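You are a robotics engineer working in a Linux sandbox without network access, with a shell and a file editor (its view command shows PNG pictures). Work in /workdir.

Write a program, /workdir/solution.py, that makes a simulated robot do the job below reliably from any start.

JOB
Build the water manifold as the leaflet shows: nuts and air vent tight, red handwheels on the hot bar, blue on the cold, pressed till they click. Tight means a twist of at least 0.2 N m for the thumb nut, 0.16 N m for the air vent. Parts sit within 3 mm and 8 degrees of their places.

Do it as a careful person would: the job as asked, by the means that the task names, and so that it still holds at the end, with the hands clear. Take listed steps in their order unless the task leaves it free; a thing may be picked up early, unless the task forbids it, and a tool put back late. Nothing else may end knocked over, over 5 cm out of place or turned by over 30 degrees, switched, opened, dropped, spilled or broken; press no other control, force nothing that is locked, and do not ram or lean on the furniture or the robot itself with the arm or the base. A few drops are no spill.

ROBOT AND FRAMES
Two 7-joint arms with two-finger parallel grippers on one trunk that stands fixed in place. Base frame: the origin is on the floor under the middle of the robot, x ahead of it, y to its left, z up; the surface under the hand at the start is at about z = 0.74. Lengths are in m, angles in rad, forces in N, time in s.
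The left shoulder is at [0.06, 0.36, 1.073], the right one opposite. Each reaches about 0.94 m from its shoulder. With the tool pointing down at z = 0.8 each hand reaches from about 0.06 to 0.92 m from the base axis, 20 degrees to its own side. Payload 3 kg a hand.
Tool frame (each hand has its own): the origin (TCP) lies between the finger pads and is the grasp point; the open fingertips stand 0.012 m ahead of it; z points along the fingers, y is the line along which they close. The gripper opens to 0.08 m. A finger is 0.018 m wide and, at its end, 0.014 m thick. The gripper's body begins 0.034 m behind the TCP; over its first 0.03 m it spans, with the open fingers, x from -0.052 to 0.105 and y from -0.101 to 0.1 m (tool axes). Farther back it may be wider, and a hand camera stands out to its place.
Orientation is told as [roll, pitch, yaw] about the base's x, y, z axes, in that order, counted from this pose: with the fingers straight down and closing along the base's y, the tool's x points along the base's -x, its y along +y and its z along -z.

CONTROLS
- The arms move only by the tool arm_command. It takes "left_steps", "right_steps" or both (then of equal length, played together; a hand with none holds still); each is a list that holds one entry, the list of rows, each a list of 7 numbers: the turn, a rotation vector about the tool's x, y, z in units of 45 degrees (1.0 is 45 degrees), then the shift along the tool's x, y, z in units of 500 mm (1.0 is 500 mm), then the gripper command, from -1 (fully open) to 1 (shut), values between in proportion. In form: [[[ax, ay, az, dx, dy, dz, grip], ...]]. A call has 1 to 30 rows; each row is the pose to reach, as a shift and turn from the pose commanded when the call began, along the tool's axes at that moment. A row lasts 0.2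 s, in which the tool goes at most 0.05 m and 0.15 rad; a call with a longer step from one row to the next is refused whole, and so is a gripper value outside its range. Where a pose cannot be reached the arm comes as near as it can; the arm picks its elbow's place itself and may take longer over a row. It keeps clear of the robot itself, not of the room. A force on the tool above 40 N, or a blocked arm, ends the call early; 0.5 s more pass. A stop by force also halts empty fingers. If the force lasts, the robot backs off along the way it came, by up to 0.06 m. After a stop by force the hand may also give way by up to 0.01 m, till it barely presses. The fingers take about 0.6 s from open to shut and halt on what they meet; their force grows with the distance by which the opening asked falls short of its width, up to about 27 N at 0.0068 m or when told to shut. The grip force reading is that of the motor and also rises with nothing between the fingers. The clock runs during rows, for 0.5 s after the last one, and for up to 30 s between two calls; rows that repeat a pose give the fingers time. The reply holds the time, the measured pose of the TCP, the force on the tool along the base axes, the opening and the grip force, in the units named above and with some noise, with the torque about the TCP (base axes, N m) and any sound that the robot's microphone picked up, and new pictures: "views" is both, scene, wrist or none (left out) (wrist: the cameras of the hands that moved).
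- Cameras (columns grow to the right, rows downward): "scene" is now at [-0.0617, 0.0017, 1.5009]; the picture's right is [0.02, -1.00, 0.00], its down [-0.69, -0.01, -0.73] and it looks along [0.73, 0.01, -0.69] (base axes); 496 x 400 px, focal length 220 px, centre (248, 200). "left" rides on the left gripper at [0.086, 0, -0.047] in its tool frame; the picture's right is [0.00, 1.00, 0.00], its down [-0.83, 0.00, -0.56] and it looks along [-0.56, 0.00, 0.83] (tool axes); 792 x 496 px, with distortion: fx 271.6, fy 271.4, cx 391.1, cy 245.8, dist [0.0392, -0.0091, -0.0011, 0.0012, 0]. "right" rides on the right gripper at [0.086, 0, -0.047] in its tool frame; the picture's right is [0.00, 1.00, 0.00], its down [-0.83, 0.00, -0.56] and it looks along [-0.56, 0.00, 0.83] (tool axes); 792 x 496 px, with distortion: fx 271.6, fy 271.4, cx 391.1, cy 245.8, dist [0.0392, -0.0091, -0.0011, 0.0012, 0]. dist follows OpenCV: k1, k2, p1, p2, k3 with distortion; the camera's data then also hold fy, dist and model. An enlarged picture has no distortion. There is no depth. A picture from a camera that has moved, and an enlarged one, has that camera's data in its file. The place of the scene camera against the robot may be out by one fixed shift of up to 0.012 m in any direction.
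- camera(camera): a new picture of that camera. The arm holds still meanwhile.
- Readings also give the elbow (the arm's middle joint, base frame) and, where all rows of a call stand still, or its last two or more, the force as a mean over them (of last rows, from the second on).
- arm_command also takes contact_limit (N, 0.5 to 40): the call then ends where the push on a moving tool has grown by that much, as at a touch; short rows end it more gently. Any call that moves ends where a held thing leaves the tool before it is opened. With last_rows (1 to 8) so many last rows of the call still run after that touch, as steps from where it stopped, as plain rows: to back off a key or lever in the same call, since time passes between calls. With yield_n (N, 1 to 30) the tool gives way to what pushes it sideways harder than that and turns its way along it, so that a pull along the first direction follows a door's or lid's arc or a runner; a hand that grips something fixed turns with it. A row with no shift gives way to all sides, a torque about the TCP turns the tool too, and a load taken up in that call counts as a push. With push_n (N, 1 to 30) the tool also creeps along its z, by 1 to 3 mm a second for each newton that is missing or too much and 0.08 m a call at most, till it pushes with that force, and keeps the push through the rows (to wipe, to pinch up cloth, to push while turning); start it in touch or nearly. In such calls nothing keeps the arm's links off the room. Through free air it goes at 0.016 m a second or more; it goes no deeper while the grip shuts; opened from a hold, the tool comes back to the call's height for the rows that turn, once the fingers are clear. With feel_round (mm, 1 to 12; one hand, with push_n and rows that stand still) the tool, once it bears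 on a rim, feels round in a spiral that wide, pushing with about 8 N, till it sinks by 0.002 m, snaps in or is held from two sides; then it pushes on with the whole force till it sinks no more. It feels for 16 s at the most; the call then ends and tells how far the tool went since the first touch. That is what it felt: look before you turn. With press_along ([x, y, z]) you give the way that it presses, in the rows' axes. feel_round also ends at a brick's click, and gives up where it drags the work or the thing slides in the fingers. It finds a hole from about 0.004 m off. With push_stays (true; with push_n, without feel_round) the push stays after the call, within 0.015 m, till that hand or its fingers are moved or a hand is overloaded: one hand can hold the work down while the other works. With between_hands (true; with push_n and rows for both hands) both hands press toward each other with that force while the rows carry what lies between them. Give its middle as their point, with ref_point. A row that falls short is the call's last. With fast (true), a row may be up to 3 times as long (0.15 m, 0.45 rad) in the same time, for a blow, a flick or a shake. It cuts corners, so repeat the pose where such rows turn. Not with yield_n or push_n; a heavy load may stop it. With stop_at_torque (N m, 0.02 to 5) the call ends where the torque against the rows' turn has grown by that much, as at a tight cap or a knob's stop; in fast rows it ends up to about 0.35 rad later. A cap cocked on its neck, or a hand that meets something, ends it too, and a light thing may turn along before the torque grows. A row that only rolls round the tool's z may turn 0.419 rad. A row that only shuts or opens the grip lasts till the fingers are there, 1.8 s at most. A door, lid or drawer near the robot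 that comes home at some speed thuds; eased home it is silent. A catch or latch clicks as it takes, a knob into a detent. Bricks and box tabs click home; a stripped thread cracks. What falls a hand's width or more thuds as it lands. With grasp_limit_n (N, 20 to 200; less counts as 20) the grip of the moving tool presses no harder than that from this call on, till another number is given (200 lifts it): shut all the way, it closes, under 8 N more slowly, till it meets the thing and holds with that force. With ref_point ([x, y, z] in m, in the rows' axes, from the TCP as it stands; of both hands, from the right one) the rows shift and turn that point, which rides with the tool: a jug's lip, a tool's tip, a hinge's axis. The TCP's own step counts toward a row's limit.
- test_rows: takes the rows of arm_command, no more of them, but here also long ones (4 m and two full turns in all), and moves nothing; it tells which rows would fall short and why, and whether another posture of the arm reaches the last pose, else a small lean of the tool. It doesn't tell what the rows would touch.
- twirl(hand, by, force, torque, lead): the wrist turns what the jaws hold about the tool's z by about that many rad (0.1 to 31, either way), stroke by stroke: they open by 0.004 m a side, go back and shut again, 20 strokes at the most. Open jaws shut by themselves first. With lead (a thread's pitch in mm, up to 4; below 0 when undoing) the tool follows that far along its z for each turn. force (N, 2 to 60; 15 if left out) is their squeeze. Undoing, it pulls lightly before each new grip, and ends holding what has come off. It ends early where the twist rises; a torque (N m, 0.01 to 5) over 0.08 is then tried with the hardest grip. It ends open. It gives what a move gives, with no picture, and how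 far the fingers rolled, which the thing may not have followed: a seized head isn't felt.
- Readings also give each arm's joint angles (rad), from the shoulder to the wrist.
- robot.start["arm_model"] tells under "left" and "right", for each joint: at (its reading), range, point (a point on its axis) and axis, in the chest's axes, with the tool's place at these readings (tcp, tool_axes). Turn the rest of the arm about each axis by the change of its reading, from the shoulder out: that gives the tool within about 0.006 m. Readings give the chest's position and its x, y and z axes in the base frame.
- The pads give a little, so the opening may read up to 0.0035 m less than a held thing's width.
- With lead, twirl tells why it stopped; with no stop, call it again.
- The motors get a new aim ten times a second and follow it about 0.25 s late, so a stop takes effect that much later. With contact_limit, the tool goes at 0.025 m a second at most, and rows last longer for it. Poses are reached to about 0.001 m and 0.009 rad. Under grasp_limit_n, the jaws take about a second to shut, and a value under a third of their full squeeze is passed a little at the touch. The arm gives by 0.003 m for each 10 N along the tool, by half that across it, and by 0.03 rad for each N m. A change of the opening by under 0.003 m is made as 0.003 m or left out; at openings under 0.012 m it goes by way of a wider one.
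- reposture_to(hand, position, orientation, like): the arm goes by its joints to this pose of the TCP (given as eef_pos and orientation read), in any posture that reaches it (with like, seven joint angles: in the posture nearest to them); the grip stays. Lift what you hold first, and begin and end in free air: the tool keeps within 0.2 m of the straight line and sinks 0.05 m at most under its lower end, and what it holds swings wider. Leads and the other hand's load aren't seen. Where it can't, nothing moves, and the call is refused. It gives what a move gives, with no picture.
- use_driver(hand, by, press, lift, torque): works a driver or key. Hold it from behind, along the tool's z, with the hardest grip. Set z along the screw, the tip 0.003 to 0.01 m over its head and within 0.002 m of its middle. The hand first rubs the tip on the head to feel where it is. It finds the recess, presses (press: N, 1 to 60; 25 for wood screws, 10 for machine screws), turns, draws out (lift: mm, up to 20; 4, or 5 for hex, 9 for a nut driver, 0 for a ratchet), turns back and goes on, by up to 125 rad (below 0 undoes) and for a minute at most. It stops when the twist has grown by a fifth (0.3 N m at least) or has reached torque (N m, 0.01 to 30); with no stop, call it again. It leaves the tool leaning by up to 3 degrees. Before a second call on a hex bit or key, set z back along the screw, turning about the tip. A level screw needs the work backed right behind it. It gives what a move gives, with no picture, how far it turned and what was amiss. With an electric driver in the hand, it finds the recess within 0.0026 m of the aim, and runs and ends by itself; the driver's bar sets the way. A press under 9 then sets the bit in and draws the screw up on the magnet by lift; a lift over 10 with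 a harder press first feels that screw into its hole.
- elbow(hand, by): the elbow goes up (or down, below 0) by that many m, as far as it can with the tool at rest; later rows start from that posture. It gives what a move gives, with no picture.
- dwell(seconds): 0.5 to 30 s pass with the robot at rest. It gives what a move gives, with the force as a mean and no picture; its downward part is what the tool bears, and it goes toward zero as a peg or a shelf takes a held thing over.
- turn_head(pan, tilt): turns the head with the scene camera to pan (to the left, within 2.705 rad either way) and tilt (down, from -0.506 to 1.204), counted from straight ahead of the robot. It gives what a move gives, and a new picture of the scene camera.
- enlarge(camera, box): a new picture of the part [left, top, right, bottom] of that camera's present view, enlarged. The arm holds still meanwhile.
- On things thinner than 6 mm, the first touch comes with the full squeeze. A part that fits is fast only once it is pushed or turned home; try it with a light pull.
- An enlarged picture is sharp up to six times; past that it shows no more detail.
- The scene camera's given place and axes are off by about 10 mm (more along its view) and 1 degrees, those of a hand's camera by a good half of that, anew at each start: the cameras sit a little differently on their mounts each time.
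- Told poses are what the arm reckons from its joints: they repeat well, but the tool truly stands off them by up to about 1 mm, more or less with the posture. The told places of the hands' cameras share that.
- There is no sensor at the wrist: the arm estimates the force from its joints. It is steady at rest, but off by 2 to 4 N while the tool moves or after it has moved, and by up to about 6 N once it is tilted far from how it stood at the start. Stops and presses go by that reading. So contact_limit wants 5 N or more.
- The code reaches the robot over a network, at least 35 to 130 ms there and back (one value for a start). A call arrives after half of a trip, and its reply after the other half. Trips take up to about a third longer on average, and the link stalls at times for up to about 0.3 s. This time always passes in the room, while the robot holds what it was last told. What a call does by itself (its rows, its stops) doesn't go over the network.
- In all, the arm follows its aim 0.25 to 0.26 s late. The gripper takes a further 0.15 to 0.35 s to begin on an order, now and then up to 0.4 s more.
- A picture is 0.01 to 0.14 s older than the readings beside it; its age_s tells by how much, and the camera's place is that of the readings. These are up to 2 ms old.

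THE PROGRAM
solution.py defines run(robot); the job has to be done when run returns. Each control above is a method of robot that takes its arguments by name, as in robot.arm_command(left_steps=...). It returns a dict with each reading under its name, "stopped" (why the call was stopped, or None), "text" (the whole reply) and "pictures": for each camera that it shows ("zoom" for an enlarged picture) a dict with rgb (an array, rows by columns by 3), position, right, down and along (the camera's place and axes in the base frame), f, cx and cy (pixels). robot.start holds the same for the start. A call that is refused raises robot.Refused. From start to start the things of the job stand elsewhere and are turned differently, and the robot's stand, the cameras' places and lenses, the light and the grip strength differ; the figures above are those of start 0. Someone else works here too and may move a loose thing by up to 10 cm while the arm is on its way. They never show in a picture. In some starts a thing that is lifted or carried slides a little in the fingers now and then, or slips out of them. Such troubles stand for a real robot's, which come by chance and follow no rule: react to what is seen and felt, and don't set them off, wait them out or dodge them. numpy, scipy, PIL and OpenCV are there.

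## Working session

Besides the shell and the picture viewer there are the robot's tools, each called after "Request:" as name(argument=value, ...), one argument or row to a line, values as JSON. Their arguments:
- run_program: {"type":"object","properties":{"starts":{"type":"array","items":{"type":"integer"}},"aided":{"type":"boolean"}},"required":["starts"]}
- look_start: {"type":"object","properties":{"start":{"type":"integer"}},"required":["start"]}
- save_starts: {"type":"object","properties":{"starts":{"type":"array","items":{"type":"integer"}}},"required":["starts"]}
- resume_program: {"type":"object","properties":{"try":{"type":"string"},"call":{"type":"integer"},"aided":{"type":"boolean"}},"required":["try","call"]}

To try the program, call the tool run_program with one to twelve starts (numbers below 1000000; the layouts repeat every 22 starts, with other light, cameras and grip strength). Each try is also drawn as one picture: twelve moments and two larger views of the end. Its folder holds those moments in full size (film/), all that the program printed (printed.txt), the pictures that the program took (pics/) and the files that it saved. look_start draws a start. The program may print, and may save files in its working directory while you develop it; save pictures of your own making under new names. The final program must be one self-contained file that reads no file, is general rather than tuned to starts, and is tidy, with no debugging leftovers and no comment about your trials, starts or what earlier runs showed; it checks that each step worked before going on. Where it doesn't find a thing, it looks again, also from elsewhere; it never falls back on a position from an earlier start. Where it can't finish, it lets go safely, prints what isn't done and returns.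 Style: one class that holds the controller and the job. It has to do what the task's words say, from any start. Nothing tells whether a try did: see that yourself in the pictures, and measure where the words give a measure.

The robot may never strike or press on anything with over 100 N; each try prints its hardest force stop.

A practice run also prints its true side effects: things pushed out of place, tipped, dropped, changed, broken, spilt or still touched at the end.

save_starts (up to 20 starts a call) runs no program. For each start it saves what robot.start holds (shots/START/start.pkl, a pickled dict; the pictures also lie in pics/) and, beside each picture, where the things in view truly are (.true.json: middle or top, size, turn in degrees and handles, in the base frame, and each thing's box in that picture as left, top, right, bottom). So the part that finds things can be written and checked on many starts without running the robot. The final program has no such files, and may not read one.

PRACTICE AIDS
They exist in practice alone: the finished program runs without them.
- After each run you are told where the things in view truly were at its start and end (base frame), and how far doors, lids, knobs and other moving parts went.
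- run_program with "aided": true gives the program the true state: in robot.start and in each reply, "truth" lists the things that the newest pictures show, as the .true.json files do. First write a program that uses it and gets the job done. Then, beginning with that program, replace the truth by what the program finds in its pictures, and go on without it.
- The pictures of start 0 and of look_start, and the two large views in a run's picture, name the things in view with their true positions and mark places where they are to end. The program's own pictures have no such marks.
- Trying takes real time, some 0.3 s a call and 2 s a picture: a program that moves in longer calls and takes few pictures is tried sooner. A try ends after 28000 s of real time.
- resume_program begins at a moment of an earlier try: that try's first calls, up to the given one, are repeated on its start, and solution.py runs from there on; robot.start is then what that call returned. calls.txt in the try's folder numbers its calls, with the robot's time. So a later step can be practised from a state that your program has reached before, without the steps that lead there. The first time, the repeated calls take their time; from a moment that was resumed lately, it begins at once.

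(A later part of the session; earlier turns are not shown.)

View /workdir/v/a.png

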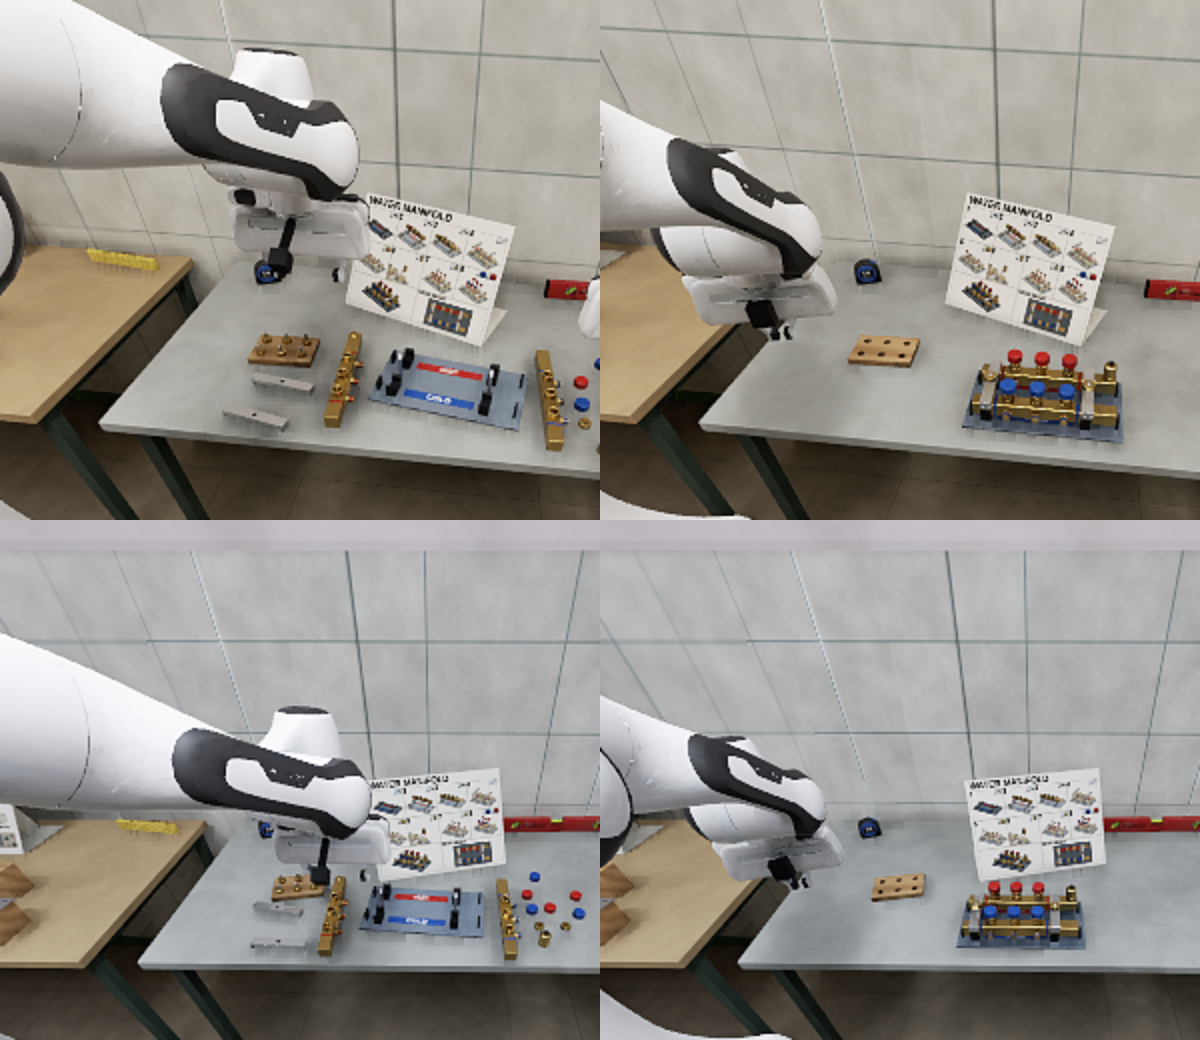

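View /workdir/v/b.png

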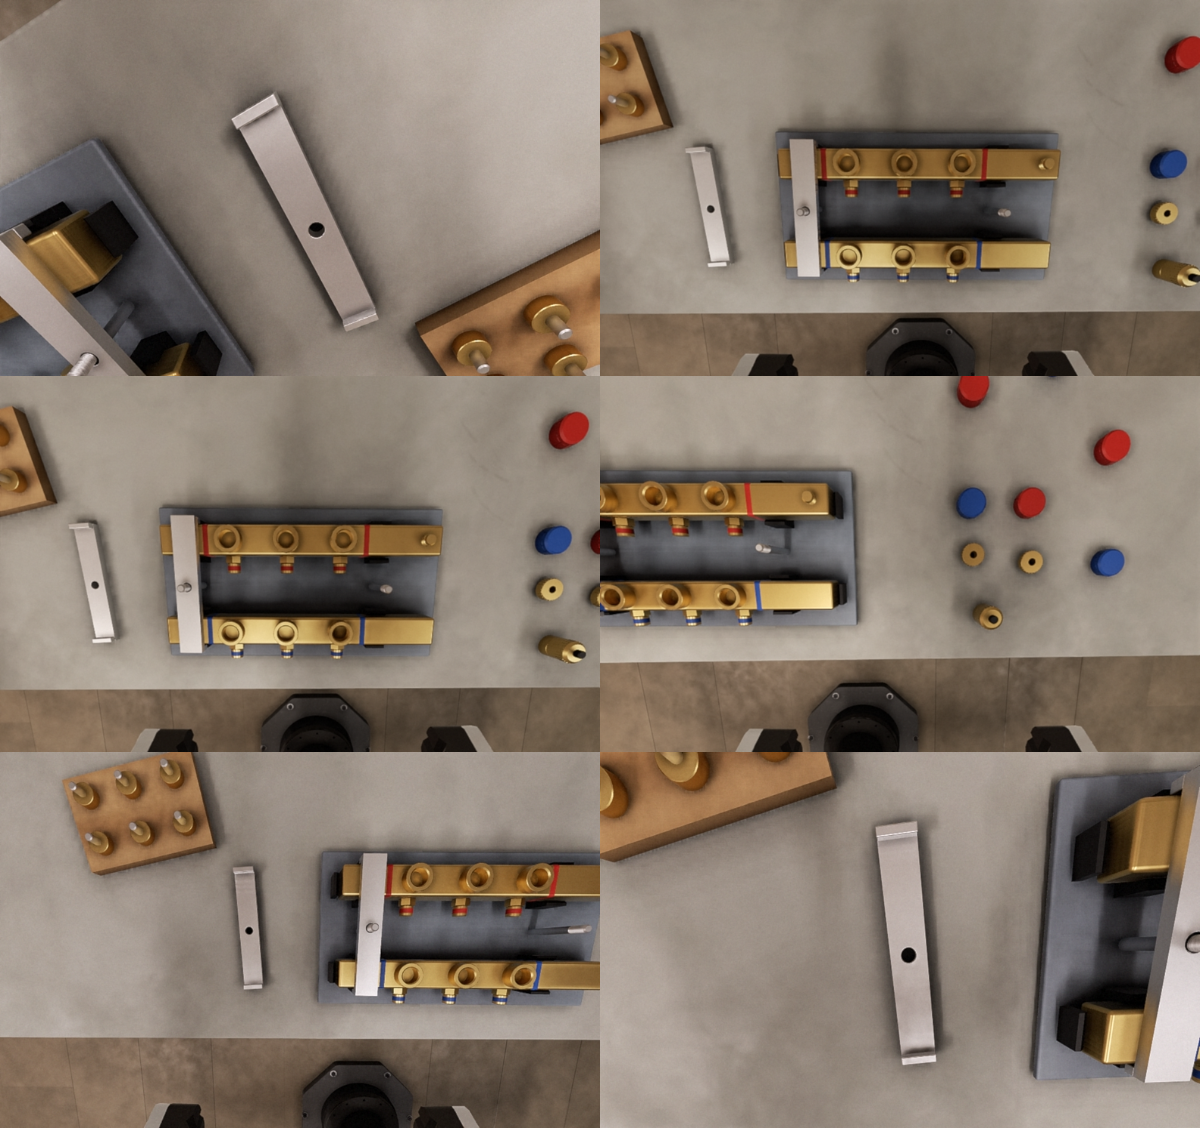

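```bash
cd /workdir
sed -n 40,80p src/debug.py | cut -c1-250; python3 - <<'E'
import re
L=open('/workdir/runs/042_start140/calls.txt').read().splitlines()
print(' | '.join(l for l in L[150:200]))
E
W=130 dev/lg.sh 039_start128 112 122 | grep " ac "
```

```text
def fit(views, body, pose, slack, blockers=(), pivot=None):
    p, s = _fit(views, body, pose, slack, blockers, pivot)
    if not QUIET[0]:
        overlay(views[0], body, p, blockers)
        log('  fit', [k for k, v in SHAPES.items() if v is body][0], p[:3, 3], 'd', ((p - pose)[:3, 3] * 1e3).round(2), 'turn', Rotation.from_matrix((p @ inverse(pose))[:3, :3]).as_rotvec().round(3), 'sup', round(float(s), 2))
    return p, s
_spot = spot_things
def spot_things(view, *a):
    f = quiet(_spot, view, *a); keep(view, f'{CALLS[0]:04d}')
    log('  spotted', [(t.kind, *t.pose[:2, 3].round(3).tolist()) for t in f]); return f
_strays = strays
def strays(view, kind, *a):
    g = quiet(_strays, view, kind, *a); keep(view, f'stray{CALLS[0]:04d}')
    log('  strays', kind, [(middle_of(kind, ps[0]).round(3).tolist(), ps[0][:3, 2].round(1).tolist(), len(ps)) for ps in g[:4]]); return g
_recognise = recognise
def recognise(views, kind, guesses, blockers):
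    p, s = quiet(_recognise, views, kind, guesses, blockers)
    for i, v in enumerate(views): overlay(v, SHAPES[kind], p, blockers); keep(v, f'close{CALLS[0]:04d}_{i}')
    pickle.dump((kind, guesses), open(f'guess{CALLS[0]:04d}.pkl', 'wb'))
    log('  recognised', kind, middle_of(kind, p), p[:3, 2].round(2), 'foot', round(1e3 * (footing(kind, p)[2] - TABLE), 1), 'sup', round(float(s), 2)); return p, s
def traced(name, tell):
    f = getattr(M, name)
    def g(self, *a, **k):
        r = f(self, *a, **k); log('>', name, *tell(self, r, *a)); return r
    setattr(M, name, g)
def pitch_of(h, p): return round(float(attitude(h, p)[0] @ turn(attitude(h, p)[1] * Z) @ -Y), 2), round(float(roll(h, p)), 2)
traced('plan', lambda b, l, job, *a: (job.name, 'NONE') if not l else (job.name, l.hand, 'grip', ([g is l.grip for g in sum(GRIPS[job.kind], [])] + [True]).index(True), l.part.pose[:3, 3], pitch_of(l.hand, l.start), pitch_of(l.hand, l.end), 'cost', r
traced('lower', lambda b, r, *a: (round(r * 1e3, 1),))
traced('enter', lambda b, r, job: (job.name, round(r * 1e3, 1)))
traced('press', lambda b, r, kind, force: (kind, round(r * 1e3, 1), b.clicked))
traced('find_leaflet', lambda b, r: (b.leaflet.pose[:2, 3], round(heading(b.leaflet.pose[:3, 0]), 2)))
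traced('jiggle', lambda b, r, *a: ())
_install = M.install
def install(self, job):
    log('=====', job.name)
    if not self.entered: snap(self, job.name.replace(' ', '_'))
    try: return _install(self, job)
    except Exception as e:
        if not isinstance(e, RuntimeError): log('CRASH', traceback.format_exc()[-900:].replace('\n', ' / '))
        log('TROUBLE', e); snap(self, 'trouble'); raise
M.install = install
151 308.8 s arm_command | 152 308.9 s enlarge | 153 314.3 s arm_command | 154 315.0 s arm_command | 155 315.1 s enlarge | 156 350.5 s arm_command | 157 350.6 s enlarge | 158 354.0 s arm_command | 159 354.1 s enlarge | 160 355.7 s arm_command | 161 355.8 s enlarge | 162 358.3 s arm_command | 163 359.9 s arm_command | 164 359.9 s enlarge | 165 361.4 s arm_command | 166 366.0 s arm_command | 167 366.1 s enlarge | 168 367.2 s arm_command | 169 372.3 s arm_command | 170 373.3 s arm_command | 171 375.3 s arm_command | 172 377.1 s arm_command | 173 379.1 s arm_command | 174 379.1 s enlarge | 175 382.2 s arm_command | 176 386.1 s arm_command | 177 386.2 s enlarge | 178 387.9 s arm_command | 179 388.0 s enlarge | 180 391.8 s arm_command | 181 391.9 s enlarge | 182 396.8 s arm_command | 183 398.9 s arm_command | 184 399.0 s enlarge | 185 402.3 s arm_command | 186 402.4 s enlarge | 187 404.6 s arm_command | 188 408.2 s reposture_to | 189 413.2 s arm_command | 190 413.3 s enlarge | 191 445.5 s arm_command | 192 449.4 s arm_command | 193 449.5 s enlarge | 194 451.4 s arm_command | 195 451.5 s enlarge | 196 455.2 s arm_command | 197 455.3 s enlarge | 198 460.7 s arm_command | 199 466.1 s arm_command | 200 466.8 s arm_command
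[112] ac left pos [0.633  0.4267 0.9007] w 0.08 g 0.0 F [-0.9, 1.4, 0.7] J [-0.41, 0.33, 0.3, 2.11, -0.15, 0.72, -1.27]
[114] ac left pos [0.6266 0.4455 0.7903] w 0.0418 g 0.1 F [-0.8, 0.4, 0.0] J [-0.41, 0.56, 0.24, 2.11, -0.28, 0.49, -1.22]
[116] ac left {'contact_limit': 10} pos [0.627  0.446  0.7558] w 0.0418 g 0.2 F [-2.3, 2.0, 0.3] J [-0.39, 0.65, 0.21, 2.08, -0.3,
[117] ac left pos [0.6268 0.4459 0.7557] w 0.0236 g 38.5 F [-2.4, 2.0, 0.3] J [-0.39, 0.65, 0.21, 2.08, -0.3, 0.45, -1.2]
[119] ac left pos [0.6261 0.4457 0.7733] w 0.0236 g 38.6 F [-1.3, 1.0, -1.9] J [-0.4, 0.6, 0.23, 2.1, -0.29, 0.48, -1.2]
[120] ac left pos [0.7044 0.2063 0.8483] w 0.0236 g 39.3 F [-1.2, 2.0, -1.1] J [-0.34, 0.76, 0.66, 1.74, -0.6, 0.86, -2.57]
[121] ac left pos [0.7026 0.1685 0.8478] w 0.0236 g 38.4 F [-1.4, 1.7, -0.4] J [-0.28, 0.78, 0.66, 1.7, -0.61, 0.87, -2.52]
```

```bash
cd /workdir && cmp solution.py dev/final_a.py && echo "identical to final_a" && wc -l solution.py && python3 -c "import ast;ast.parse(open('solution.py').read());print('parses')" && grep -nE "open\(|pickle|imread|imwrite|np\.load|np\.save|truth" solution.py; ls runs | tail -15; ls -la --time-style=full-iso solution.py; grep -n "^class \|^def " solution.py
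```

```text
identical to final_a
1689 solution.py
parses
039_start128
040_start5
041_start137
042_start138
042_start139
042_start140
042_start141
042_start142
042_start143
042_start144
042_start145
042_start146
042_start147
042_start148
042_start149
-rw-r--r-- 1 agent agent 84039 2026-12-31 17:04:32.751509155 +0000 solution.py
24:def turn(vector):
28:def frame(position=(0, 0, 0), axes=np.eye(3)):
34:def carry(pose, points):
39:def inverse(pose):
43:def spun(pose, vector):
48:def gap(pose, other):
53:def unit(vector):
59:def ring(radius, z, x=0.0, y=0.0):
64:def lathe(profile, x=0.0, y=0.0):
68:def block(xs, ys, zs, bevel=0.0):
76:def oblong(xs, ys, z):
80:def shape(solids, marks=()):
88:def board_shape():
104:def bar_shape(nipple):
116:def fingers_shape(opening):
153:def thing(kind, pose, fallen=False):
157:def screens(things):
162:def extent(kind):
166:def middle_of(kind, pose):
171:def footing(kind, pose):
176:def surroundings(kind, pose, margin):
181:def resting(kind, axes, place):
186:def skin(solids, spacing):
200:def make_view(picture, camera):
213:def project(view, points):
218:def sight(view, pixels, height):
226:def in_picture(view, pixels, margin=2):
231:def sample(image, pixels):
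236:def hidden(eye, points, body, pose, slack):
250:def outline(view, body, pose, blockers=()):
272:def edge_profiles(view, points, directions, span):
289:def edge_offsets(edges, span):
303:def fit(views, body, pose, slack, blockers=(), pivot=None):
365:def wrap(angle):
369:def heading(vector):
373:def shoulder(hand):
377:def stretch(pose):
382:def bearing(hand, point):
386:def tool_axes(facing, tilt=0.0):
391:def raised(pose, height):
395:def at_height(pose, height):
399:def attitude(hand, pose):
407:def roll(hand, pose):
412:def spare_reach(hand, pose):
422:def path(hand, start, end, count):
430:def row_count(hand, start, end, step):
436:def row(start, pose, opening):
442:def viewpoint(point, distance, facing, tilt, slant=0.0):
448:def within_reach(hand, pose):
497:def table_tint(view):
502:def has_colour(tint, colour):
511:def has_paint(view, kind, pose):
520:def wrong_way_up(view, kind, pose):
530:def covered(view, things, level):
540:def side_of(kind, pose):
548:def candidates(view, kind, known, level=0.0, lying=False):
595:def ranked(trials):
600:def settle(view, kind, pose, doubt=2 * MM, blockers=()):
607:def empty_slots(things):
613:def spot_things(view, wanted, known, earlier):
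636:def strays(view, kind, known, seat):
652:def odd_stances(kind, axes):
663:def recognise(views, kind, guesses, blockers):
696:def leaflet_foot(view):
711:def label_corners(view, colour):
729:def sharp_corners(image, quad):
745:def board_from_labels(view):
753:def solve_mount(views, board):
792:def cells(points):
797:def widened(heights, margin):
802:def relief(things):
811:def headroom(heights, points):
816:def hand_points(opening):
822:def part_points(kind):
826:def free_spots(kind, axes, heights, near):
841:def grips(height, short, width, opening, pitches=(0,), x=0, axes=UPRIGHT):
876:def grasp(hand, kind, pose, grip, heights, lean=0.0):
896:def amended(record, **changes):
900:def takes(part, ways, heights):
910:def route(starts, goal, heights):
919:def routes_to_table(starts, heights, lying=False):
942:def first_leg(part, seat, now, later, stops):
961:def scoop(part, heights):
973:def detours(kind, start, end, board):
992:def fall_risk(kind, places, board):
1001:def carry_path(leg, start, end, heights, board):
1041:def task(name, kind, seat, host, host_height=0, angle=0.0):
1059:class ManifoldBuilder:
1688:def run(robot):
```

```bash
cd /workdir && for d in runs/04[0-9]_start1[34][0-9]; do echo "== $d"; head -c 700 $d/printed.txt; echo; done
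```

```text
== runs/041_start137
Trouble: the cold bar is not where it was.
The manifold is built.

== runs/042_start138
Trouble: the cold bar is not where it was.
The manifold is built.

== runs/042_start139
Trouble: the cold bar is not where it was.
The manifold is built.

== runs/042_start140
Trouble: the right hand was stopped on its way (stopped in row 1 (right hand): the held thing left the tool; the commanded pose is now the measured one).
Trouble: the left hand was stopped on its way (stopped in row 16 (left hand): the held thing left the tool; the commanded pose is now the measured one).
Trouble: no hand can bring the right clamp to its place.
Trouble: no hand can bring the right clamp to its place.
Trouble: no hand can bring the right clamp to its place.
Trouble: no hand can bring the right clamp to its place.
Trouble: no hand can bring the right clamp to its place.
Trouble: no hand can bring the right clamp to its place.
Trouble: no hand can bring the right clamp to its p
== runs/042_start141
The manifold is built.

== runs/042_start142
The manifold is built.

== runs/042_start143
The manifold is built.

== runs/042_start144
The manifold is built.

== runs/042_start145
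Trouble: the right hand was stopped on its way (stopped in row 4 (right hand): the held thing left the tool; the commanded pose is now the measured one).
Trouble: the left hand was stopped on its way (stopped in row 4 (left hand): the held thing left the tool; the commanded pose is now the measured one).
The manifold is built.

== runs/042_start146
Trouble: the left hand was stopped on its way (stopped in row 9 (left hand): the held thing left the tool; the commanded pose is now the measured one).
The manifold is built.

== runs/042_start147
Trouble: the cold bar is not where it was.
The manifold is built.

== runs/042_start148
Trouble: the nut is not where it was.
The manifold is built.

== runs/042_start149
The manifold is built.
```

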